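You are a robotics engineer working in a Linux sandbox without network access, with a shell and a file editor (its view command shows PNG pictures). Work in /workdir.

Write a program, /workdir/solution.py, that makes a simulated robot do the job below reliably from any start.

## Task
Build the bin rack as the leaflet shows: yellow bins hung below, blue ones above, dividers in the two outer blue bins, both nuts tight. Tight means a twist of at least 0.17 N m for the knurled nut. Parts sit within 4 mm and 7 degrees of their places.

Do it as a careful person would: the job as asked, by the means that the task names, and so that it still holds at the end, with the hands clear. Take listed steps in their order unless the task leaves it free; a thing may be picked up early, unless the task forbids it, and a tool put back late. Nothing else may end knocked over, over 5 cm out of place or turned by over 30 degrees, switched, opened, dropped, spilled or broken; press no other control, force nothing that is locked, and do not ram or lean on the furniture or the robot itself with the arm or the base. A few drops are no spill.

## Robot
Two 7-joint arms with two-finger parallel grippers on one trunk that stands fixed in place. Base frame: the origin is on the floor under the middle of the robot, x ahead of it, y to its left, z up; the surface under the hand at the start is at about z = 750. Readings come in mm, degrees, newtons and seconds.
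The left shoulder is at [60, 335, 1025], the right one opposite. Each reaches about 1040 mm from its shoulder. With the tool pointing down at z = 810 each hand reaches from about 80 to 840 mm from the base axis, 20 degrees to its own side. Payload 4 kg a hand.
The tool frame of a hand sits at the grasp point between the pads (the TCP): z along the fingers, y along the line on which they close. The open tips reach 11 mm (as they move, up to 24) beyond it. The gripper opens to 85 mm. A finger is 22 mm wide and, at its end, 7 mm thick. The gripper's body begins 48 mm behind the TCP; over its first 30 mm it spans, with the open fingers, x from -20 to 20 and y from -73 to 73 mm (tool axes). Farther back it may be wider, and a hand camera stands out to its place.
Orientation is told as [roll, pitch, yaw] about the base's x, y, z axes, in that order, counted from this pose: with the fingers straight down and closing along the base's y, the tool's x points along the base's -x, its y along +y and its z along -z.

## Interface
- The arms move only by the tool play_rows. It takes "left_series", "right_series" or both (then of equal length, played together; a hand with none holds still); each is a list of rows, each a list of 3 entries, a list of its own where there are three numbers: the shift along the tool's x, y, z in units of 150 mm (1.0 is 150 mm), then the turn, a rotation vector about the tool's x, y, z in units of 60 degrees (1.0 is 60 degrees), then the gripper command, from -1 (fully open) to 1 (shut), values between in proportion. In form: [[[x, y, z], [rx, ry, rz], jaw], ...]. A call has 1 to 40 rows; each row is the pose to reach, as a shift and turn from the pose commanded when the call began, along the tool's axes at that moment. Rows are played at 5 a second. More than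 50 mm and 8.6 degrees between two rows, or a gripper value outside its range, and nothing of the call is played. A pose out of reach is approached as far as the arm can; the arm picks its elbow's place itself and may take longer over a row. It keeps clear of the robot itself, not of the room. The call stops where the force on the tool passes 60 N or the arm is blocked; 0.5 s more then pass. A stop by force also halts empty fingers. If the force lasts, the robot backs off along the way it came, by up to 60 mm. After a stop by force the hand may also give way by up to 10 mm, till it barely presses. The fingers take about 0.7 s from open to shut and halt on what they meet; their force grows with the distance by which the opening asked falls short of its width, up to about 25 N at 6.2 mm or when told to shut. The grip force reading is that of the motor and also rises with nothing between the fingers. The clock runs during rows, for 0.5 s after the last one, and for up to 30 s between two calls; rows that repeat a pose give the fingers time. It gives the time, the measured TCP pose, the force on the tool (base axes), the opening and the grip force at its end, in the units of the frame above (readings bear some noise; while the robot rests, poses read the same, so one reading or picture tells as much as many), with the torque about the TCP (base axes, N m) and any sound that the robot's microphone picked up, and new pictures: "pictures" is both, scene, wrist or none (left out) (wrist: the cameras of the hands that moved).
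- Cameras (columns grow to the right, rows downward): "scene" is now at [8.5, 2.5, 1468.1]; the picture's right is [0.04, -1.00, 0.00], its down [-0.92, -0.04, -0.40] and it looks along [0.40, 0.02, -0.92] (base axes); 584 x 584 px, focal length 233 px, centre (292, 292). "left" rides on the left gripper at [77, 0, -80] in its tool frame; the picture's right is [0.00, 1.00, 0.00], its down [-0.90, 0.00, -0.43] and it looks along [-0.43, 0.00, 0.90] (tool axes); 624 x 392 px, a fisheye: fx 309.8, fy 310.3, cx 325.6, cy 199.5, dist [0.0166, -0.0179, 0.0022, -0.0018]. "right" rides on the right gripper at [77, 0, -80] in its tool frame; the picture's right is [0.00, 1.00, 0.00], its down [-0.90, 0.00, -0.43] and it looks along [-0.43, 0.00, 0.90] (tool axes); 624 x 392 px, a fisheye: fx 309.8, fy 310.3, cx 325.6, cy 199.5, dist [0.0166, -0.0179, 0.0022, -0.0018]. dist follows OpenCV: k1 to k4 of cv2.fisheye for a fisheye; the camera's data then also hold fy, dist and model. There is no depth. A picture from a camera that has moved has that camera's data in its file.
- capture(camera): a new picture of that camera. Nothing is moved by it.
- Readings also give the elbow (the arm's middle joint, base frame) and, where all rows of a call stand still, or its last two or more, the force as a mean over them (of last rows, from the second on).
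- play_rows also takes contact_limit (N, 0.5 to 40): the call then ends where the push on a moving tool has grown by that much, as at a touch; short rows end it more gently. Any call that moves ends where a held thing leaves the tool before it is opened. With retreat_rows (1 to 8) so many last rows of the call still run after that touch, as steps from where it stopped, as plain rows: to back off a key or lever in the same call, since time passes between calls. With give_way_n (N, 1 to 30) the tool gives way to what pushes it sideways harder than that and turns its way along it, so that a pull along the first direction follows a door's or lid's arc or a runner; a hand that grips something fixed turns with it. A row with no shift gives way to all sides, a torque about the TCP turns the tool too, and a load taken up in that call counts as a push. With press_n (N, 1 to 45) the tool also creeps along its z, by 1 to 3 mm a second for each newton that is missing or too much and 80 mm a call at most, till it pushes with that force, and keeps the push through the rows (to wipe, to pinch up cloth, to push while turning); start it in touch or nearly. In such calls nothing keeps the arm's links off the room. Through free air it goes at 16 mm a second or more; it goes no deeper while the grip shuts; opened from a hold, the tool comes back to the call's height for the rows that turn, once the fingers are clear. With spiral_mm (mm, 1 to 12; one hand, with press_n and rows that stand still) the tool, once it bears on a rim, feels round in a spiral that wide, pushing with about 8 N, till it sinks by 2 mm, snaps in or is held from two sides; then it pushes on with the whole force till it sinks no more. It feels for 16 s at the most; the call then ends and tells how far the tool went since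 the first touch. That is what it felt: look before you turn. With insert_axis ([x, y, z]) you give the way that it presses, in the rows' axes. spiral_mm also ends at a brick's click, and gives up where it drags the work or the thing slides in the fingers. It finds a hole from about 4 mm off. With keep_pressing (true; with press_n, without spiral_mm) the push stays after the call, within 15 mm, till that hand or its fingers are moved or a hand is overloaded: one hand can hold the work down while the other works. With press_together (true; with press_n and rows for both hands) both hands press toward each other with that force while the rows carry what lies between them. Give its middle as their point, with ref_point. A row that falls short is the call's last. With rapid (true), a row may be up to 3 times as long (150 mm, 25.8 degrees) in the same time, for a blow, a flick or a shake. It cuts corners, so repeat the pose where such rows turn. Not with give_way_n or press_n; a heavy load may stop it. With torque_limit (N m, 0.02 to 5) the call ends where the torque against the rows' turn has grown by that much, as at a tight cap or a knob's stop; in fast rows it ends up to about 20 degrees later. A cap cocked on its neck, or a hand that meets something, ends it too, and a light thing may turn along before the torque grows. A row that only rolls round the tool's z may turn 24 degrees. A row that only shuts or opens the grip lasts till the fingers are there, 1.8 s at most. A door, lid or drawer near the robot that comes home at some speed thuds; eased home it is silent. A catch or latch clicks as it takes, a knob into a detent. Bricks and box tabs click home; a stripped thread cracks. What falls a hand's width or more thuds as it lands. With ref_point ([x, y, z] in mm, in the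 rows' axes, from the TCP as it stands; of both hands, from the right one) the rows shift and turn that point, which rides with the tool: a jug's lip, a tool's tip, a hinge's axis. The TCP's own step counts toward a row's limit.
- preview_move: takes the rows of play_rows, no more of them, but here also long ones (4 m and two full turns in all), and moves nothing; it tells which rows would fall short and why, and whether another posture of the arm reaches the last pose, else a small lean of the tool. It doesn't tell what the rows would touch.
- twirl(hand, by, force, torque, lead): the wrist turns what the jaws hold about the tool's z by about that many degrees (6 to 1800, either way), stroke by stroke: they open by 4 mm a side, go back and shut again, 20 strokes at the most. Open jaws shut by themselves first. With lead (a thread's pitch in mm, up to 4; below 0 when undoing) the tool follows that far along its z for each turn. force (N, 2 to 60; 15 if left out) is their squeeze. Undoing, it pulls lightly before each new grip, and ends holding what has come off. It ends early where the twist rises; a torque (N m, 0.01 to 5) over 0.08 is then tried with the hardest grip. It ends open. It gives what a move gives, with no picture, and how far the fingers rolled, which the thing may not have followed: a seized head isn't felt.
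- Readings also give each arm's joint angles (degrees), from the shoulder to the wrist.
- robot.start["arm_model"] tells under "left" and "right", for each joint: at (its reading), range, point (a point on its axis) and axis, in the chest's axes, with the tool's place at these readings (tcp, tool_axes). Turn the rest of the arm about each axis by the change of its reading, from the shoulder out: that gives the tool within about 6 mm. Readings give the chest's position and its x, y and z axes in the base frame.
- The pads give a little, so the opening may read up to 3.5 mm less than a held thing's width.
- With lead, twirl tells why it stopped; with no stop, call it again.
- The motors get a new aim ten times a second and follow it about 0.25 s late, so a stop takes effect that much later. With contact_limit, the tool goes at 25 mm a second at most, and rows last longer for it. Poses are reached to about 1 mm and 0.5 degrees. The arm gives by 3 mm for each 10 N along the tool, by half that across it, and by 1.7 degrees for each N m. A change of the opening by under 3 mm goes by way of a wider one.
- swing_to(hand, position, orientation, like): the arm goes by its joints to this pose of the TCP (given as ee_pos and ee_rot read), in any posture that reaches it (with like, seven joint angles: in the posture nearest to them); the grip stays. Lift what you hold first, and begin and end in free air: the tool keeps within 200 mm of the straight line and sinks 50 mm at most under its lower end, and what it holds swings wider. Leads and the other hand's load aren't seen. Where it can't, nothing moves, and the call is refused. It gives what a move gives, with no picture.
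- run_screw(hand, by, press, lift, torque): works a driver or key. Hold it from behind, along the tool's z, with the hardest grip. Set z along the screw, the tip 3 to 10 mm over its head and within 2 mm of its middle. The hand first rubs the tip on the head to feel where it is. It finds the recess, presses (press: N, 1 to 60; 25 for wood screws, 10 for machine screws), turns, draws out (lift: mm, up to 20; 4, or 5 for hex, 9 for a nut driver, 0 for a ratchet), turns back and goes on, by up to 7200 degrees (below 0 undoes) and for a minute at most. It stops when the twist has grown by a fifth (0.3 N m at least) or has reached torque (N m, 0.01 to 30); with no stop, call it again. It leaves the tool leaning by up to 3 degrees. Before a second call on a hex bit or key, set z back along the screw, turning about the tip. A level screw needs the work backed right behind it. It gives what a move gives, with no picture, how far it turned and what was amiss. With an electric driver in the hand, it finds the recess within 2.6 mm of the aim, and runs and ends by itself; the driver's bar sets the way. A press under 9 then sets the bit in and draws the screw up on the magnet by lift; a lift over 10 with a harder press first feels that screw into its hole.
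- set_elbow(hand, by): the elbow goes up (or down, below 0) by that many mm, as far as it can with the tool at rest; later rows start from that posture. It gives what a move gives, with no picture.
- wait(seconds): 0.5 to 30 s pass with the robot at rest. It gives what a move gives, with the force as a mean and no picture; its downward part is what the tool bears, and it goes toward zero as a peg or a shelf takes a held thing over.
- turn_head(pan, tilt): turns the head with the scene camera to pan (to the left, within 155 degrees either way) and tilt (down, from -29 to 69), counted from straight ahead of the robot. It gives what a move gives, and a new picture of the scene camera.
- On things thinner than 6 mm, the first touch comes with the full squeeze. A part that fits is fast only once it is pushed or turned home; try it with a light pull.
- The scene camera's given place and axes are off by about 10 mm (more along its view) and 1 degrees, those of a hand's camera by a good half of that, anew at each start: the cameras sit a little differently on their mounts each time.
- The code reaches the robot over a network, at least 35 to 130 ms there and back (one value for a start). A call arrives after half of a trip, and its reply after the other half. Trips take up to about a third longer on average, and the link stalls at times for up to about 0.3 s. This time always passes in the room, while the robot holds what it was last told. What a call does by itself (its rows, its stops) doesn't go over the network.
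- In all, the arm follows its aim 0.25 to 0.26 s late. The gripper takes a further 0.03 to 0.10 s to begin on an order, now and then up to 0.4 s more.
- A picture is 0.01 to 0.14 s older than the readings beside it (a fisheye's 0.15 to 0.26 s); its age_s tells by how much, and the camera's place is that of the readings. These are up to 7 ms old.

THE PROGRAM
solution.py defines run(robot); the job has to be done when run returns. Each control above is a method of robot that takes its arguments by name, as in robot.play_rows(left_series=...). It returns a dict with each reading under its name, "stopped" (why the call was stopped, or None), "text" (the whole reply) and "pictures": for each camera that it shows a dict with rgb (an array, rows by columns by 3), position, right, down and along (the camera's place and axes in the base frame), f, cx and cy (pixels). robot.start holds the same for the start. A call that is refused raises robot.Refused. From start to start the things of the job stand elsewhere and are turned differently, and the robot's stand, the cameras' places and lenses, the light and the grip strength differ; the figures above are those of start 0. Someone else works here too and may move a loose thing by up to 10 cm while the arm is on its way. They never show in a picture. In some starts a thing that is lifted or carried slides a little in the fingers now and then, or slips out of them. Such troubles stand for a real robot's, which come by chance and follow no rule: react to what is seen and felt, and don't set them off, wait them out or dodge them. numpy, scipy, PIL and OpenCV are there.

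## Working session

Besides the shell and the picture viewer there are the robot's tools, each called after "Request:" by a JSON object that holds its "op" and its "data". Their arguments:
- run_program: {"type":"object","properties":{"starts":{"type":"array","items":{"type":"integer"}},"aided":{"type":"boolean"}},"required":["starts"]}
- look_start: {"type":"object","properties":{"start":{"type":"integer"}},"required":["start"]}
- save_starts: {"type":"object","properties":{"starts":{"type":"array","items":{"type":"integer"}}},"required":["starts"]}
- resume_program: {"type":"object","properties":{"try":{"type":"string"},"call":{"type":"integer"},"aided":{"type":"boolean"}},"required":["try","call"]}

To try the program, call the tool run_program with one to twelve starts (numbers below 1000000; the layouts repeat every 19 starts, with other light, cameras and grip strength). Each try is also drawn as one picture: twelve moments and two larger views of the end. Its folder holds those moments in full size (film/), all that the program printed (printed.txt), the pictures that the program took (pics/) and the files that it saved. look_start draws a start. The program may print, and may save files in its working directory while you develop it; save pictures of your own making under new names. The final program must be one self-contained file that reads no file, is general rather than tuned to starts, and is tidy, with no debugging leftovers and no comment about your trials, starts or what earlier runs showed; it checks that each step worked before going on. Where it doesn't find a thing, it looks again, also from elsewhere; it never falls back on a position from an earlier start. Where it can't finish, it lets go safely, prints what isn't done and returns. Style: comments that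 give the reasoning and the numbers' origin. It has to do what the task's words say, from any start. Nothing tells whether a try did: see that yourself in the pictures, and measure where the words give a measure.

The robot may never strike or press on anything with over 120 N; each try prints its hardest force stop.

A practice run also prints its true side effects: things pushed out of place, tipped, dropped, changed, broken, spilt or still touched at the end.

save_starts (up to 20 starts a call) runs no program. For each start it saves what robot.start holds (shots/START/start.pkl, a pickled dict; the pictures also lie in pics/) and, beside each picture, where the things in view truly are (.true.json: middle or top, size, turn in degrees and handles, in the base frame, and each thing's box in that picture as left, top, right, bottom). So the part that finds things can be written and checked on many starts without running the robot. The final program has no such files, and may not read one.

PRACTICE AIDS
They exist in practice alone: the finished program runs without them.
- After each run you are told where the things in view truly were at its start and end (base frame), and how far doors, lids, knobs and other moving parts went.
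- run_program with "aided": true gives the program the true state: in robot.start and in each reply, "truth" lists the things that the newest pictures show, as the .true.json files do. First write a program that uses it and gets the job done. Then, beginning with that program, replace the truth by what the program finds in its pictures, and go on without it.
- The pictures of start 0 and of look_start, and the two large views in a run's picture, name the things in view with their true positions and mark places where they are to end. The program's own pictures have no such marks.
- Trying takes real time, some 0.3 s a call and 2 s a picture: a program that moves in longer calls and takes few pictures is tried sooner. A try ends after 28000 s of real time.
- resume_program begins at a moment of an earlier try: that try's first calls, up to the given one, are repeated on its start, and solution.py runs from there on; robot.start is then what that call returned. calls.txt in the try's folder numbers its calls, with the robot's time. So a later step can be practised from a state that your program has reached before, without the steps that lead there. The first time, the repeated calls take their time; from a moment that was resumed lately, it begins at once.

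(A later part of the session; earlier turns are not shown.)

```bash
cd /workdir; cat src/p3b_parts.py src/p6_fit.py
```

```text
# ----------------------------------------------------------------------------
# The kit's parts and the gripper, as measured in hand-camera pictures (mm)
# ----------------------------------------------------------------------------
POST_X, POST_TOP, COLLAR_TOP = 150.0, 160.0, 20.0
BLOCK_HEIGHT, SLEEVE_HEIGHT, SIGN_BLOCK_HEIGHT, NUT_HEIGHT = 36.0, 36.0, 17.5, 20.0
NOTCHES = (-102.0, -34.0, 34.0, 102.0)
BIN_WALL, HOOK_Y, HOOK_Z, SLOT_Y = 2.6, 36.1, 37.4, -1.8  # the middle and ceiling of the hook's gap


def make_bin():
    """Origin under its middle, +y toward the hook."""
    side = [(-32, 0), (33.7, 0), (33.7, 39.4), (-20.6, 39.4), (-40.7, 21), (-40.7, 10.3)]
    inner = (BIN_WALL - 26.9, 26.9 - BIN_WALL)
    solids = [Prism(side, s * 26.9, s * inner[1], 0) for s in (-1, 1)]
    solids += [box(inner, (31.1, 33.7), (0, 39.4)), box(inner, (-32, 31.1), (0, BIN_WALL)),
               box(inner, (-40.7, -38.1), (10.3, 21)),
               Prism([(-32, 0), (-32, BIN_WALL), (-38.1, 10.3), (-40.7, 10.3)], *inner, 0),
               box((-20, 20), (33.7, 40.7), (37, 39.4)), box((-20, 20), (38.3, 40.7), (26.4, 37))]
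    solids += [box((s * inner[1], s * 21.3), (SLOT_Y + 2 * t, SLOT_Y + 5.6 * t), (BIN_WALL, 35.2))
               for s in (-1, 1) for t in (-1, 1)]  # the ribs that form the divider's slots
    return Shape(solids)


def make_crosspiece(height, between):
    """Two end blocks with holes for the posts, and what joins them; x runs along it."""
    blocks = [box((s * 139.1, s * 160.9), (-8.9, 8.9), (0, height)) for s in (-1, 1)]
    rims = [edge for s in (-1, 1) for z, facing in ((height, 1), (0, -1))
            for edge in rim(oval(s * POST_X, 0, 5.4, 4.5, 12), z, facing)]
    return Shape(blocks + between, rims)


def make_rail():
    teeth = [Prism([(x - 12.8, 35.6), (x + 12.8, 35.6), (x + 10, 41.6), (x - 10, 41.6)], -1.6, 1.6, 1)
             for x in (-68, 0, 68)]
    teeth += [Prism([(s * 123.2, 35.6), (s * 138.7, 35.6), (s * 136, 41.6), (s * 126, 41.6)], -1.6, 1.6, 1)
              for s in (-1, 1)]
    return make_crosspiece(35.6, teeth + [box((-139.1, 139.1), (-1.6, 1.6), (0, 35.6))])


def make_turned(steps, bore):
    """A round part from (radius, bottom, top) steps, with a hole through it."""
    hole = oval(0, 0, bore, bore, 12)
    return Shape([cylinder(0, 0, radius, z) for radius, *z in steps],
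                 rim(hole, steps[-1][2], 1) + rim(hole, 0, -1))


def divider_solids(y):
    return [box((-23.2, 23.2), (y - 1.4, y + 1.4), (0, 34)), box((-10.9, 10.9), (y - 1.4, y + 1.4), (34, 47.3))]


HOLDER_SLOTS = (-22.5, 22.5)
HOLDER_BLOCK = box((-31, 31), (-36.5, 36.5), (0, 9.5))
SHAPES = {
    # The foot's origin lies between the posts; the bins hang over its plate, on the -y side.
    "foot": Shape([box((-165, 165), (-105, 25), (0, 6))]
                  + [cylinder(s * POST_X, 0, radius, z, 16) for s in (-1, 1)
                     for radius, z in ((8.6, (6, COLLAR_TOP)), (3.9, (COLLAR_TOP, POST_TOP - 2)))]),
    "bin": make_bin(),
    "rail": make_rail(),
    "sign": make_crosspiece(17.2, [box((-139.1, 139.1), (-4.8, 4.8), (9.3, 17.2)),
                                   box((-99.7, 99.7), (-1.7, 1.7), (17.2, 51.3))]),
    "sleeve": make_turned([(9.8, 0, 35.7)], 4.9),
    "nut": make_turned([(7.9, 0, 9.7), (12, 9.7, NUT_HEIGHT)], 4.0),
    "divider": Shape(divider_solids(0)),
    "holder": Shape([HOLDER_BLOCK]),
    # Alone, a white divider hardly shows from afar; the pair in its wooden holder does.
    "full holder": Shape([solid for y in HOLDER_SLOTS for solid in divider_solids(y)] + [HOLDER_BLOCK]),
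}
COLOURS = {"foot": "grey", "rail": "grey", "sign": "dark", "sleeve": "black", "nut": "red",
           "divider": "grey", "holder": "pale", "full holder": "pale"}


def tip_depth(opening):
    """How far the fingertips reach beyond the TCP: they swing on links 57.15 mm long."""
    return 11 + np.sqrt(57.15 ** 2 - (opening / 2 - 5.5) ** 2) - np.sqrt(57.15 ** 2 - 37.05 ** 2)


@functools.lru_cache(None)
def pad_shape(opening):
    """The finger ends as the camera sees them; their near edge is bevelled."""
    y, tip = opening / 2, tip_depth(opening) + 0.3
    return Shape([box((-10.8, 10.0), (s * y, s * (y + 7)), (tip - 37.5, tip)) for s in (-1, 1)], spacing=1.5)


@functools.lru_cache(None)
def gripper_shape(opening, with_camera=True, filled=False):
    """The hand at an opening in whole mm, a little larger than it is; filled, nothing may pass between its fingers."""
    y, tip = opening / 2, tip_depth(opening)
    knee = min(63 + opening / 7, 70), -60 - 0.3 * opening  # the outer links' joint stays wide as the fingers shut
    solids = [box((-20, 20), (-38, 38), (-100, -48))]
    for s in (-1, 1):
        solids += [box((-11, 11), (s * y, s * (y + 7)), (tip - 38, tip)),
                   Prism([(s * (y + 7), tip - 5), (s * (y + 11), tip - 7), (s * (y + 14), tip - 20),
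                          (s * (y + 14), tip - 44), (s * (y + 7), tip - 44)], -9, 9, 0),
                   Prism([(s * y, tip - 39), (s * (y + 15), tip - 42), (s * 38, -100), (s * 5, -100)], -19, 19, 0),
                   Prism([(s * y, tip - 39), (s * (y + 33), tip - 42), (s * knee[0], knee[1]), (s * 58, -100),
                          (s * 5, -100)], -15, 15, 0)]
    if filled:
        solids.append(box((-11, 11), (-y - 7, y + 7), (-48, tip_depth(0))))
    if with_camera:
        solids += [cylinder(0, 0, 45, (-310, -90), 8), box((-55, -20), (-16, 16), (-122, -82)),
                   box((64, 99), (-14, 14), (-118, -80)), box((20, 72), (-47, 47), (-168, -112))]
    return Shape(solids, spacing=6)


class Part:
    def __init__(self, kind, T, colour=None, shape=None, placed=False):
        self.kind, self.pose, self.colour = kind, T, colour or COLOURS.get(kind)
        self.shape, self.placed = shape or SHAPES[kind], placed

    @property
    def middle(self):
        return apply(self.pose, self.shape.middle)

    def __str__(self):
        return f"{self.colour} bin" if self.kind == "bin" else self.kind


# ----------------------------------------------------------------------------
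# Fitting models to the edges in pictures
# ----------------------------------------------------------------------------
FULL_CONTRAST = 0.15  # an edge this strong counts fully


class Grid:
    """A level patch of the room as a picture: columns along x, rows along y."""

    def __init__(self, centre, half_size, pitch):
        self.pitch = pitch
        self.origin = np.asarray(centre, float) - half_size
        self.size = tuple(8 * int(np.ceil(2 * half / pitch / 8)) for half in half_size)

    def place(self, column, row):
        return self.origin + self.pitch * np.array([column, row], float)

    def cells(self, points):
        """The rows and columns of points, kept within the patch."""
        cells = np.clip(np.round((points[..., :2] - self.origin) / self.pitch), 0, np.array(self.size) - 1).astype(int)
        return cells[..., 1], cells[..., 0]

    def points(self, z, every=1):
        x, y = (self.pitch * (np.arange(0, n, every) + (every - 1) / 2) + o for n, o in zip(self.size, self.origin))
        return np.stack(np.broadcast_arrays(x[None], y[:, None], float(z)), -1)

    def pixels(self, view, z):
        """Where the patch, at height z, lies in a view, and where the view shows it."""
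        pixels = cv2.resize(view.project(self.points(z, 4)).astype(np.float32), self.size)
        return pixels, view.sample(pixels, clear_pixels(view)) > 0.99


def clear_pixels(view):
    """The part of a picture that shows the room rather than the fingers or the lens's rim."""
    if view.clear is None:
        height, width = view.rgb.shape[:2]
        view.clear = view.shows(np.dstack(np.meshgrid(np.arange(width), np.arange(height)))).astype(np.float32)
        for solid in gripper_shape(round(view.opening), False).solids:
            corners = solid.corners.copy()
            corners[:, 2] = np.maximum(corners[:, 2], -62)  # farther back they are out of the picture
            outline = cv2.convexHull(view.project(apply(view.tool, corners)).astype(np.int32))
            cv2.fillConvexPoly(view.clear, outline, 0)
            cv2.polylines(view.clear, [outline], True, 0, 9)
    return view.clear


def in_sight(view, points, blockers):
    """Which points the view shows, past the fingers and the other parts."""
    seen = view.shows(view.project(points))
    fingers = gripper_shape(round(view.opening), False)
    for shape, T, grow in [(fingers, view.tool, 0.8)] + [(p.shape, p.pose, 0.3) for p in blockers + view.bodies]:
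        if not seen.any():
            break
        back = inverse(T)
        starts, eye = apply(back, points[seen]), apply(back, view.eye)
        way = eye - starts
        share = np.clip(((shape.middle - starts) * way).sum(1) / (way * way).sum(1), 0, 1)
        near = np.linalg.norm(starts + share[:, None] * way - shape.middle, axis=1) < shape.radius + 1
        if near.any():
            starts = starts[near] + 1.5 * unit(way[near])
            seen[np.flatnonzero(seen)[near]] = ~shape.crosses(starts, eye + 0 * starts, grow)
    return seen


class Sight:
    """The edge samples of one shape that one view shows, and how well the picture bears them out."""

    def __init__(self, view, shape, index, outline):
        self.view = view
        self.points, self.tangents = shape.points[index], shape.tangents[index]
        # Inner edges are often faint or doubled, so the outline counts more.
        self.weights = np.where(outline, 1.0, 0.4) * np.minimum(1, shape.lengths[index] / 2.5)

    @classmethod
    def of_part(cls, view, part, blockers):
        index, outline = part.shape.visible(apply(inverse(part.pose), view.eye))
        seen = in_sight(view, apply(part.pose, part.shape.points[index]), [b for b in blockers if b is not part])
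        return cls(view, part.shape, index[seen], outline[seen])

    @classmethod
    def of_pads(cls, view):
        """The ends of the finger pads, where they stand out against the room."""
        pads = pad_shape(round(view.opening, 1))
        index, outline = pads.visible(apply(inverse(view.tool), view.eye))
        points = pads.points[index]
        free = (outline & (points[:, 2] > tip_depth(view.opening) - 24)
                & (np.abs(points[:, 1]) < view.opening / 2 + 6))
        return cls(view, pads, index[free], outline[free])

    def equations(self, T, blur):
        """Points, their pull (pixels per mm of shift), the misfits and their weights.

        blur, in pixels, is how far off an edge may be and still be taken for the model's.
        """
        view, points = self.view, apply(T, self.points)
        pixels, across, offsets, contrast = view.edges_near(points, self.tangents @ T[:3, :3].T,
                                                            np.ceil(max(3, 2.2 * blur)))
        belief = np.minimum(contrast / FULL_CONTRAST, 1) * np.exp(-offsets ** 2 / (2 * blur ** 2))
        total = belief.sum(1)
        self.support = belief.max(1)
        pull = np.stack([((view.project(points + 0.01 * e) - pixels) * across).sum(1) / 0.01 for e in np.eye(3)], 1)
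        return points, pull, (belief * offsets).sum(1) / (total + 1e-9), self.weights * total / (total + 0.1)


def twist_columns(points, pull, centre):
    return np.c_[pull, np.radians(np.cross(points - centre, pull))]


def fit(part, views, blockers, spread, blurs=(3, 2, 1.4, 1, 0.7, 0.7), frame=None, riders=()):
    """Moves the part onto the edges in the views and gives the share of its edges that they bear out.

    spread: how far its pose may be off (mm and degrees), along and about the axes of frame,
    or else the base's axes through its middle.  The riders move with it and their edges count too.
    """
    frame = pose(part.middle) if frame is None else frame
    group = {member: member.pose for member in (part, *riders)}
    basis = np.kron(np.eye(2), frame[:3, :3]) * np.asarray(spread, float)
    moved, sights, part.seen = np.zeros(6), [], 0.0
    for step, blur in enumerate(blurs):
        if step % 3 == 0:
            sights = [(member, Sight.of_part(view, member, blockers)) for member in group for view in views]
            sights = [(member, sight) for member, sight in sights if len(sight.points) > 4]
            if not sights:
                return 0.0
        H, g = np.zeros((6, 6)), np.zeros(6)
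        for member, sight in sights:
            points, pull, misfit, weight = sight.equations(member.pose, blur)
            J = twist_columns(points, pull, frame[:3, 3] + basis[:3] @ moved) @ basis
            H += J.T @ (J * weight[:, None])
            g += J.T @ (weight * misfit)
        # Neighbouring samples share their errors, hence a noise of 1.5 pixels; the soft
        # matching holds a step back, hence the 1.3.
        moved += 1.3 * np.linalg.solve(H / 1.5 ** 2 + np.eye(6), g / 1.5 ** 2 - moved)
        for member, first in group.items():
            member.pose = nudged(first, basis @ moved, frame[:3, 3])
    part.seen = sum(sight.weights.sum() for _, sight in sights)
    return sum(sight.weights @ sight.support for _, sight in sights) / part.seen


def find_mount(views):
    """A first guess of the camera's place on the tool, from where the pads show."""
    sights = [Sight.of_pads(view) for view in views]
    best = np.zeros(3)
    for pitch, count in ((2.0, 7), (0.7, 3)):  # the camera may be some 12 mm off its given place
        shifts = best + pitch * np.array(list(itertools.product(range(-count, count + 1), repeat=3)))
        score = 0
        for sight in sights:
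            view = sight.view
            light = np.log(cv2.GaussianBlur(view.image.mean(2), (0, 0), 1.3 * pitch) + 15)
            slope = np.dstack([cv2.Sobel(light, -1, 1, 0), cv2.Sobel(light, -1, 0, 1)]) * pitch
            points = apply(view.tool, sight.points[::2])
            along = unit(view.project(points + sight.tangents[::2] @ view.tool[:3, :3].T) - view.project(points))
            found = view.sample(view.project(points - (shifts @ view.tool[:3, :3].T)[:, None]), slope)
            score = score + np.minimum(np.abs(found[..., 0] * along[:, 1] - found[..., 1] * along[:, 0]), 2).mean(1)
        best = shifts[np.argmax(score)]
    return shifted(MOUNT, best)


def matched_rays(views):
    """Pairs of rays, in camera axes, to the same spots in two views: (view, view, rays, rays)."""
    sift, found = cv2.SIFT_create(1500, contrastThreshold=0.02), []
    for view in views:
        # Laid flat on the table, a spot looks much the same from anywhere.
        grid = Grid(view.on_plane([view.centre[0], 130.0], TABLE_Z)[:2], (420, 420), 1.3)
        pixels, valid = grid.pixels(view, TABLE_Z + 25)
        grey = view.sample(pixels).mean(2)
        grey = np.clip(128 * (grey / max(np.median(grey[valid]), 1)) ** 0.7, 0, 255).astype(np.uint8)
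        spots, codes = sift.detectAndCompute(grey, cv2.erode(valid.astype(np.uint8), np.ones((9, 9))))
        if len(spots) > 10:
            spots = view.sample(np.array([[s.pt for s in spots]]), pixels)[0]
            found.append((view, view.camera_rays(spots), codes))
    pairs = []
    for (a, rays_a, codes_a), (b, rays_b, codes_b) in itertools.combinations(found, 2):
        good = [(m.queryIdx, m.trainIdx) for m, n in cv2.BFMatcher().knnMatch(codes_a, codes_b, 2)
                if m.distance < 0.75 * n.distance]
        if good and np.linalg.norm(a.eye - b.eye) > 60:
            i, j = np.array(good).T
            pairs.append((a, b, rays_a[i], rays_b[j]))
    return pairs


def crossings(pairs):
    """Where the matched rays pass each other, how far apart, and the sine of their angle."""
    columns = []
    for a, b, rays_a, rays_b in pairs:
        u, v, base = rays_a @ a.camera[:3, :3].T, rays_b @ b.camera[:3, :3].T, b.eye - a.eye
        normal = np.cross(u, v)
        sine = np.maximum(np.linalg.norm(normal, axis=1), 1e-3)
        depth = (np.cross(base, v) * normal).sum(1) / sine ** 2
        columns.append((a.eye + u * depth[:, None], normal @ base / sine, sine))
    return (np.concatenate(c) for c in zip(*columns))


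def level_mount(mount, views, pairs):
    """Turns the camera about the pads, which it already sees aright, till matched rays meet."""
    def turned(angles):
        trial = nudged(mount, np.r_[0, 0, 0, angles], np.array([0.0, 0.0, 15.0]))
        for view in views:
            view.set_mount(trial)
        return trial

    turned(np.zeros(3))
    points, apart, sine = crossings(pairs)
    likely = (np.abs(apart) < 15) & (sine > 0.15) & (np.abs(points[:, 2] - TABLE_Z - 100) < 130)

    def misfit(angles):
        turned(angles)
        return np.r_[list(crossings(pairs))[1][likely], angles]

    return turned(least_squares(misfit, np.zeros(3), loss="cauchy", f_scale=1.5, diff_step=1e-3).x)


def calibrate(mount, views, parts, blurs=(3, 2.5, 2, 1.5, 1.2, 1, 0.8, 0.7, 0.7)):
    """The camera's pose on the tool at which the pads and the parts agree best in all views."""
    size = 6 + 6 * len(parts)
    # A step's cost: the mount and the parts may move, but by a few mm and degrees at a time.
    damping = np.diag(np.tile([0.3, 0.3, 0.3, 1.0, 1.0, 1.0], len(parts) + 1))
    for step, blur in enumerate(blurs):
        for view in views:
            view.set_mount(mount)
        if step % 3 == 0:
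            sights = [(None, Sight.of_pads(view)) for view in views]
            sights += [(i, Sight.of_part(view, part, parts)) for view in views for i, part in enumerate(parts)
                       if np.linalg.norm(part.middle - view.eye) < 480]
        H, g = damping.copy(), np.zeros(size)
        for i, sight in sights:
            if len(sight.points) < 5:
                continue
            view = sight.view
            points, pull, misfit, weight = sight.equations(view.tool if i is None else parts[i].pose, blur)
            J, columns = -twist_columns(points, pull, view.eye) @ np.kron(np.eye(2), view.camera[:3, :3]), np.arange(6)
            if i is not None:
                J, columns = np.c_[J, twist_columns(points, pull, parts[i].middle)], np.r_[0:6, 6 * i + 6:6 * i + 12]
            H[np.ix_(columns, columns)] += J.T @ (J * weight[:, None])
            g[columns] += J.T @ (weight * misfit)
        steps = 1.3 * np.linalg.solve(H, g).reshape(-1, 6)
        mount = mount @ pose(steps[0, :3], turn(*steps[0, 3:]))
        for part, change in zip(parts, steps[1:]):
            part.pose = nudged(part.pose, change, part.middle)
    for view in views:
        view.set_mount(mount)
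    return mount
```

```bash
cd /workdir; cat src/p7_find.py src/p75_tumble.py dev/t_tum.py
```

```text
# ----------------------------------------------------------------------------
# Finding the parts
# ----------------------------------------------------------------------------
# How each part can lie: turns from upright, the usual way first.
RESTS = {"foot": [turn()],
         "bin": [turn(), turn(y=90), turn(y=-90), turn(y=180), turn(x=-78)],
         "rail": [turn(), turn(x=90)],
         "sign": [turn(), turn(x=102)],
         "sleeve": [turn(), turn(x=90)],
         "nut": [turn(), turn(x=180), turn(x=90)],
         "divider": [turn(), turn(x=90)],
         "full holder": [turn()]}
# A true find has at least this share of its edges borne out; chance fits stay below it.
LEAST_SCORE = {"foot": 0.4, "bin": 0.4, "rail": 0.5, "sign": 0.45, "sleeve": 0.45, "nut": 0.45,
               "divider": 0.45, "full holder": 0.3}
ROUND = ("sleeve", "nut")
GROUNDS = (TABLE_Z, TABLE_Z + 8)  # the table and the boards on it


def colour_share(view, colour):
    """A picture of how surely each pixel has that colour (0 to 1)."""
    if colour not in view.colours:
        r, g, b = cv2.split(view.image)
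        top = np.maximum(np.maximum(r, g), b) + 10
        # The brighter quarter of a picture is mostly the table, which serves as white.
        light = top / np.percentile(top[clear_pixels(view) > 0][::7], 75)
        chroma = 1 - (np.minimum(np.minimum(r, g), b) + 10) / top
        # Each ramp runs from what the wood and the table reach under a colour cast to what the part shows.
        glare = np.where(g > 225, 2.0, 1.0)  # overexposed, yellow turns pale
        measure, none, full = {"yellow": (glare * (np.minimum(r, g) - b) / top, 0.28, 0.42),
                               "blue": ((b - np.maximum(r, g)) / top, 0.2, 0.4),
                               "red": ((r - np.maximum(g, b) - np.abs(g - b)) / top, 0.25, 0.42),
                               "black": (np.maximum(light, chroma), 0.55, 0.35),
                               "dark": (np.maximum(light, 1.7 * chroma), 0.95, 0.7),
                               "grey": (chroma, 0.5, 0.3),
                               "pale": (np.maximum(chroma, 1.15 - light), 0.7, 0.5)}[colour]
        view.colours = {colour: np.clip((measure - none) / (full - none), 0, 1).astype(np.float32)}
    return view.colours[colour]


def colour_agreement(part, views, blockers):
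    """How much of the part's body shows its colour."""
    points, shares = apply(part.pose, part.shape.core), [np.zeros(1)]
    for view in views:
        seen = in_sight(view, points, [b for b in blockers if b is not part])
        if seen.any():
            shares.append(view.sample(view.project(points[seen])[None], colour_share(view, part.colour))[0])
    return np.concatenate(shares).mean()


def resting(kind, R, x, y, ground):
    return pose([x, y, ground - (SHAPES[kind].corners @ R.T)[:, 2].min()], R)


def overlap(a, b, depth=1.5):
    """Whether two parts reach into each other; a divider may stand in a slot."""
    if a.kind == "divider" and b.kind in ("holder", "bin"):
        return False
    if np.linalg.norm(a.middle - b.middle) > a.shape.radius + b.shape.radius:
        return False
    inside = b.shape.distance(apply(inverse(b.pose) @ a.pose, a.shape.core)) < -depth
    return inside.any() or np.linalg.norm(a.middle - b.middle) < 0.8 * min(a.shape.radius, b.shape.radius, 20)


class Search:
    """Several views laid over each other on level planes: what lies in a plane comes out sharp."""

    def __init__(self, views, centre, half_size):
        self.views = views
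        self.fine = Grid(centre, half_size, 1.5)
        self.grid = Grid(np.add(centre, 0.75), half_size, 3.0)
        self.maps = {}

    def _blend(self, z, picture_of):
        total, weights = 0, 1e-3
        for view in self.views:
            pixels, valid = self.fine.pixels(view, z)
            if valid.any():
                # Near and steep views are sharper, and less of the plane is hidden from them.
                way = view.eye - self.fine.points(z, 4)
                weight = ((way[..., 2] * 350 / (way * way).sum(-1)).clip(0, 1.3) ** 4).astype(np.float32)
                weight = cv2.resize(weight, self.fine.size) * cv2.erode(valid.astype(np.float32), None)
                total, weights = total + picture_of(view, pixels) * weight, weights + weight
        return total / (weights + 0.03) + np.zeros(self.fine.size[::-1], np.float32)

    def _coarse(self, image, blur):
        image = cv2.GaussianBlur(image, (0, 0), blur)
        scale = np.array([[2, 0, 0.5], [0, 2, 0.5]], float)
        return cv2.warpAffine(image, scale, self.grid.size, flags=cv2.INTER_LINEAR | cv2.WARP_INVERSE_MAP)

    def edges(self, z):
        """Edge directions as doubled angles, so that both sides of an edge count alike."""
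        def directions(view, pixels):
            flat = view.sample(pixels)
            dx, dy = cv2.Sobel(flat, -1, 1, 0), cv2.Sobel(flat, -1, 0, 1)
            add = np.ones((1, 3), np.float32)
            doubled = cv2.transform(dx * dx - dy * dy, add) + 2j * cv2.transform(dx * dy, add)
            return doubled / (np.abs(doubled) + (0.3 * cv2.transform(flat, add) + 30) ** 2)

        key = 4 * round(z / 4)
        if key not in self.maps:
            field = self._blend(key, directions).astype(np.complex64)
            self.maps[key] = self._coarse(field.real.copy(), 1.2) + 1j * self._coarse(field.imag.copy(), 1.2)
        return self.maps[key]

    def colour(self, colour, z):
        key = (colour, 8 * round(z / 8))
        if key not in self.maps:
            self.maps[key] = self._coarse(self._blend(key[1], lambda v, p: v.sample(p, colour_share(v, colour))), 1.0)
        return self.maps[key]

    def bareness(self):
        """How plain the table looks within 9 mm of each place (0 to 1); what no view shows counts as taken."""
        def plain(view, pixels):
            light = np.log(cv2.GaussianBlur(view.sample(pixels), (0, 0), 1.0) + 25)
            slope = cv2.magnitude(cv2.Sobel(light, -1, 1, 0), cv2.Sobel(light, -1, 0, 1)).max(2)
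            return 1 / (1 + (slope / 0.35) ** 2)

        return ndimage.minimum_filter(self._coarse(self._blend(TABLE_Z + 4, plain), 1.5), 7)

    def _correlate(self, image, offsets, weights):
        """For every place, the weighted sum of the image at these offsets from it."""
        cells, which = np.unique(np.round(offsets / self.grid.pitch).astype(int), axis=0, return_inverse=True)
        summed = np.zeros(len(cells), image.dtype)
        np.add.at(summed, which.ravel(), weights)
        reach = np.abs(cells).max()
        rows, columns = image.shape
        total = np.zeros(image.shape, np.float32)
        for layer, factors in ((image.real, summed.real), (image.imag, summed.imag))[:1 + np.iscomplexobj(image)]:
            layer = np.pad(layer, reach)
            for (i, j), factor in zip(cells + reach, factors):
                cv2.scaleAdd(layer[j:j + rows, i:i + columns], float(factor), total, total)
        return total

    def candidates(self, kind, colour, R, count):
        """The likeliest poses of a part lying that way, by its level edges and its colour."""
        shape = SHAPES[kind]
        T = resting(kind, R, 0, 0, 0)
        T[:2, 3] -= apply(T, shape.middle)[:2]
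        weights = np.zeros(len(shape.points))
        for eye in ((0, 0, 2000), (400, 0, 900), (-400, 0, 900), (0, 400, 900), (0, -400, 900)):
            index, outline = shape.visible(apply(inverse(T), eye))
            weights[index] += np.where(outline, 1.0, 0.4) * shape.lengths[index]
        points, tangents = apply(T, shape.points), shape.tangents @ R.T
        weights *= (np.abs(tangents[:, 2]) < 0.3) & (points[:, 2] < 60)
        # Edges across a long part are few, yet they alone fix its place along its length.
        across = np.abs(tangents[:, 1]) > 0.7
        weights[across] *= np.sqrt(weights[~across].sum() / weights[across].sum())
        weights = -weights / weights.sum() * (tangents[:, 0] + 1j * tangents[:, 1]) ** 2
        levels = 6 * np.round(points[:, 2] / 6)
        layers = [(weights != 0) & (levels == z) for z in np.unique(levels[weights != 0])]
        core = apply(T, shape.core)
        upright_round = kind in ROUND and abs(R[2, 2]) > 0.5
        span = 360 if kind in ("foot", "bin") or abs(R[2, 2]) < 0.5 else 180
        best = np.full(self.grid.size[::-1], -1.0, np.float32)
        choice = np.zeros(best.shape + (2,), np.float32)
        for yaw in [0] if upright_round else np.arange(0, span, min(15, np.degrees(5 / shape.radius))):
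            Z = turn(z=yaw)
            tint = self._correlate(self.colour(colour, TABLE_Z + 4 + np.median(core[:, 2])), (core @ Z.T)[:, :2],
                                   np.full(len(core), 1 / len(core)))
            for ground in GROUNDS:
                score = tint * sum(self._correlate(self.edges(ground + points[m, 2].mean()), (points[m] @ Z.T)[:, :2],
                                                   weights[m] * np.exp(2j * np.radians(yaw))) for m in layers)
                choice[score > best] = yaw, ground
                best = np.maximum(best, score)
        peaks = np.argwhere((best == ndimage.maximum_filter(best, 5)) & (best > 0.02))
        peaks = sorted(map(tuple, peaks), key=lambda p: -best[p])[:count]
        return [(best[p], pose([*self.grid.place(p[1], p[0]), choice[p][1]], turn(z=choice[p][0])) @ T) for p in peaks]

    def nearest_views(self, part):
        """The closest views, all of one hand: the two arms' readings differ by a mm or two."""
        views = [v for v in self.views if in_sight(v, part.middle[None], [])[0]] or self.views
        views.sort(key=lambda v: np.linalg.norm(v.eye - part.middle))
        return [v for v in views if v.hand is views[0].hand][:6]

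    def judge(self, kind, colour, T, known):
        """Fits a part there, also turned end for end or over, and keeps the better way."""
        middle = SHAPES[kind].middle
        twins = {"bin": [turn(z=180)], "foot": [turn(z=180)], "nut": [turn(x=180)]}.get(kind, [])
        ways = [Part(kind, T @ pose(middle - R @ middle, R), colour) for R in [turn()] + twins]
        for part in ways:
            views = self.nearest_views(part)
            tilt = {"bin": 5.0, "foot": 0.1}.get(kind, 1.0)  # a bin may rest on a board's edge
            part.score = fit(part, views, known, (4, 4, 3, tilt, tilt, 3), (2.5, 2, 1.5, 1.2, 1, 0.8))
            part.score *= colour_agreement(part, views, known)
        if kind == "foot":  # the plate is the same either way round: only the posts tell
            return max(ways, key=lambda foot: self.post_support(foot, known))
        return max(ways, key=lambda part: part.score)

    def post_support(self, foot, known):
        shares = [np.zeros(1)]
        for view in self.views:
            sight = Sight.of_part(view, foot, known)
            high = sight.points[:, 2] > COLLAR_TOP - 1
            if high.any():
                sight.equations(foot.pose, 1.5)
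                shares.append(sight.support[high])
        return np.concatenate(shares).mean()

    def find(self, kind, colour, count, known):
        """Up to count parts of a kind that are none of the known ones, the surest first."""
        judged, found = [], []
        for number, R in enumerate(RESTS[kind]):
            fresh = [T for _, T in self.candidates(kind, colour or COLOURS[kind], R, 40)
                     if not any(overlap(Part(kind, T), other) for other in known)]
            judged += [self.judge(kind, colour, T, known) for T in fresh[:count + (6 if "holder" in kind else 2)]]
            found = []
            for part in sorted(judged, key=lambda p: -p.score):
                if part.score > LEAST_SCORE[kind] and not any(overlap(part, other) for other in known + found):
                    found.append(part)
            # Other ways of lying are tried only while a find is missing or doubtful.
            if len(found) >= count and found[count - 1].score > LEAST_SCORE[kind] + 0.06:
                break
        return found[:count]

    def clutter(self, pairs, parts):
        """Points of things that stand in the room and are no parts of the kit."""
        points, apart, sine = crossings(pairs)
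        points = points[(np.abs(apart) < 2) & (sine > 0.2) & (points[:, 2] > TABLE_Z + 30) & (points[:, 2] < 1080)]
        for part in parts:
            points = points[part.shape.distance(apply(inverse(part.pose), points)) > 25]
        # A false match stands alone; a printed thing gives a crowd of points.
        distinct = np.unique(np.round(points / 6), axis=0) * 6
        crowd = (np.linalg.norm(distinct[:, None] - distinct, axis=2) < 35).sum(1)
        found = [distinct[crowd >= 5]]
        # Big plain bins give no matches, but all views agree on their colour.  They also agree on
        # the air in front of one, so only what is borne from below, or juts out sideways, counts.
        for colour in ("yellow", "blue"):
            solid = np.ones(self.grid.size[::-1], np.uint8)
            for z in TABLE_Z + np.arange(2, 140, 16):
                solid = cv2.dilate(solid, np.ones((7, 1))) & ndimage.binary_fill_holes(self.colour(colour, z) > 0.6)
                solid[self.grid.cells(np.vstack([apply(part.pose, part.shape.points) for part in parts]))] = 0
                solid = cv2.morphologyEx(solid, cv2.MORPH_OPEN, np.ones((27, 27)))
                core = cv2.erode(solid, None)
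                found.append(self.grid.points(z)[core > cv2.erode(core, None)][::3])
        return np.vstack(found)


KIT = (("foot", None, 1), ("bin", "yellow", 4), ("bin", "blue", 4), ("nut", None, 2), ("sleeve", None, 2),
       ("sign", None, 1), ("rail", None, 2), ("full holder", None, 1))


def pieces(part):
    if part.kind != "full holder":
        return [part]
    return [Part("holder", part.pose)] + [Part("divider", part.pose @ pose([0, y, 0])) for y in HOLDER_SLOTS]


# ----------------------------------------------------------------------------
# Finding a fallen part, which may have come to rest at any tilt and on top of anything
# ----------------------------------------------------------------------------
PAIRS = ([0, 1, 2, 0, 0, 1], [0, 1, 2, 1, 2, 2])  # the six entries of a symmetric 3 x 3 matrix


def attitudes(kind):
    """Rotations some 20 degrees apart, without those that a part's symmetry repeats."""
    count = np.arange(110)
    heights = 1 - (2 * count + 1) / len(count)
    tips = [turn(z=137.5 * i) @ turn(y=np.degrees(np.arccos(h))) for i, h in zip(count, heights)
            if h > 0 or kind != "sleeve"]
    spins = range(0, 360 if kind == "bin" else 180 if kind == "divider" else 1, 20)
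    return [R @ turn(z=spin) for R in tips for spin in spins]


class Space:
    """The room over a patch of the table in cubes, with the edges and the colour that the views put in each."""

    PITCH = 4.0

    def __init__(self, views, centre, colour, known):
        axes = [np.arange(low, high, self.PITCH) for low, high in
                ((TABLE_Z - 8, TABLE_Z + 185), (centre[1] - 190, centre[1] + 190), (centre[0] - 190, centre[0] + 190))]
        self.points = np.stack(np.meshgrid(*axes, indexing="ij")[::-1], -1).astype(np.float32)
        flat = self.points.reshape(len(axes[0]) * len(axes[1]), -1, 3)
        edges, tint, weights = 0, 0, 0.3
        for view in views:
            pixels = view.project(flat).astype(np.float32)
            weight = view.sample(pixels, clear_pixels(view))
            weight *= np.minimum(1, (260 / np.linalg.norm(flat - view.eye, axis=2)) ** 2)
            edges = edges + view.sample(pixels, self.new_edges(view, known)) * weight[..., None]
            tint, weights = tint + view.sample(pixels, colour_share(view, colour)) * weight, weights + weight
        self.edges, self.tint = (edges / weights[..., None]).reshape(-1, 6), (tint / weights).ravel()
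        points = self.points.reshape(-1, 3)
        taken = points[:, 2] < TABLE_Z - 3
        for part in known:
            local = apply(inverse(part.pose), points)
            near = np.flatnonzero(((local > part.shape.low - 2) & (local < part.shape.high + 2)).all(1))
            taken[near[part.shape.distance(local[near]) < 1]] = True
        self.tint[taken] = -1

    @staticmethod
    def new_edges(view, known):
        """For each pixel a matrix Q, so that d Q d tells how well an edge along d shows there.

        The edges of known parts are left out.
        """
        dx, dy = cv2.Sobel(view.image, -1, 1, 0), cv2.Sobel(view.image, -1, 0, 1)
        field = np.dstack([(dy * dy - dx * dx).sum(2), -2 * (dx * dy).sum(2)])
        field /= np.linalg.norm(field, axis=2, keepdims=True) + (0.3 * view.image.sum(2, keepdims=True) + 30) ** 2
        fresh = clear_pixels(view).copy()
        for part in known:
            for pixel in view.project(apply(part.pose, Sight.of_part(view, part, known).points)):
                cv2.circle(fresh, np.round(pixel).astype(int).tolist(), 3, 0, -1)
        plus, cross = cv2.split(cv2.GaussianBlur(field * fresh[..., None], (0, 0), 3.5))
        rays = view.rays(np.dstack(np.meshgrid(*map(np.arange, plus.shape[::-1])))).astype(np.float32)
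        u, v = (unit(np.gradient(rays, axis=axis)) for axis in (1, 0))
        (ui, uj), (vi, vj) = ([w[..., index] for index in PAIRS] for w in (u, v))
        return plus[..., None] * (ui * uj - vi * vj) + cross[..., None] * (ui * vj + vi * uj)

    def guesses(self, kind):
        """The likeliest pose for each attitude, best first."""
        shape, size = SHAPES[kind], self.points.shape[:3]
        strides, found = np.array([1, size[2], size[1] * size[2]]), []
        pad = int(shape.radius / self.PITCH + 1) * strides.sum()

        def summed(volume, offsets, weights, total):
            volume = np.pad(volume, pad)
            for start, weight in zip(pad + np.round(offsets / self.PITCH).astype(int) @ strides, weights):
                cv2.scaleAdd(volume[start:start + len(total)], float(weight), total, total)
            return total

        hull = ConvexHull(shape.corners).equations
        outer = (shape.points @ hull[:, :3].T + hull[:, 3]).max(1) > -1.5
        chosen = np.flatnonzero(outer)[::3]
        directions, which = np.unique(np.round(np.abs(shape.tangents[chosen]) * 2), axis=0, return_inverse=True)
        for R in attitudes(kind):
            ups, tangents = shape.normals[chosen] @ R[2], shape.tangents[chosen] @ R.T
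            shown = np.where(shape.smooth[chosen], np.abs(ups.mean(1)) < 0.25, np.clip(ups.max(1) + 0.5, 0, 1))
            weights = shown * shape.lengths[chosen] * (1 - 0.7 * tangents[:, 2] ** 2)
            offsets, score = (shape.points[chosen] - shape.middle) @ R.T, np.zeros(len(self.tint), np.float32)
            terms = (tangents[:, PAIRS[0]] * tangents[:, PAIRS[1]] * [1, 1, 1, 2, 2, 2]).astype(np.float32)
            for term in np.unique(np.round(terms[weights > 0], 2), axis=0):
                alike = (np.abs(terms - term).max(1) < 0.006) & (weights > 0)
                summed(self.edges @ term, offsets[alike], weights[alike] / weights.sum(), score)
            core = (shape.core[::len(shape.core) // 12] - shape.middle) @ R.T
            tint = summed(self.tint, core, np.full(len(core), 1 / len(core)), 0 * score)
            score *= np.maximum(tint, 0) ** 2
            best = np.argmax(score)
            found.append((score[best], pose(self.points.reshape(-1, 3)[best] - R @ shape.middle, R)))
        return sorted(found, key=lambda guess: -guess[0])
exec(open('/workdir/dev/lib.py').read())
cases=pickle.load(open('tmp/drops.pkl','rb'))
def case(i):
    f=f'tmp/case{i}.pkl'; c=cases[i]
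    job,_=state(c['run'],c['a']); part=job.setback.part; job.forget(part)
    views=pics_between(c['run'],c['a'],c['b'])
    return c,job,views
if __name__=='__main__':
  ims=[]
  for i in map(int,sys.argv[1:]):
    c,job,views=case(i); known=job.world.parts; kind=c['kind']; t=time.time()
    tc=np.array(c['truth']['centre'] if c['truth'] else (776,-35,762))
    S=Space(views,c['at'],c['colour'],known); t1=time.time()
    G=S.guesses(kind); t2=time.time()
    d=[np.linalg.norm(apply(T,SHAPES[kind].middle)-tc) for _,T in G]
    print(i,kind,len(views),'t',round(t1-t,1),round(t2-t1,1),'rank',next((k for k,x in enumerate(d) if x<12),None),[(round(float(s),3),round(x)) for (s,_),x in list(zip(G,d))[:4]],flush=True)
```

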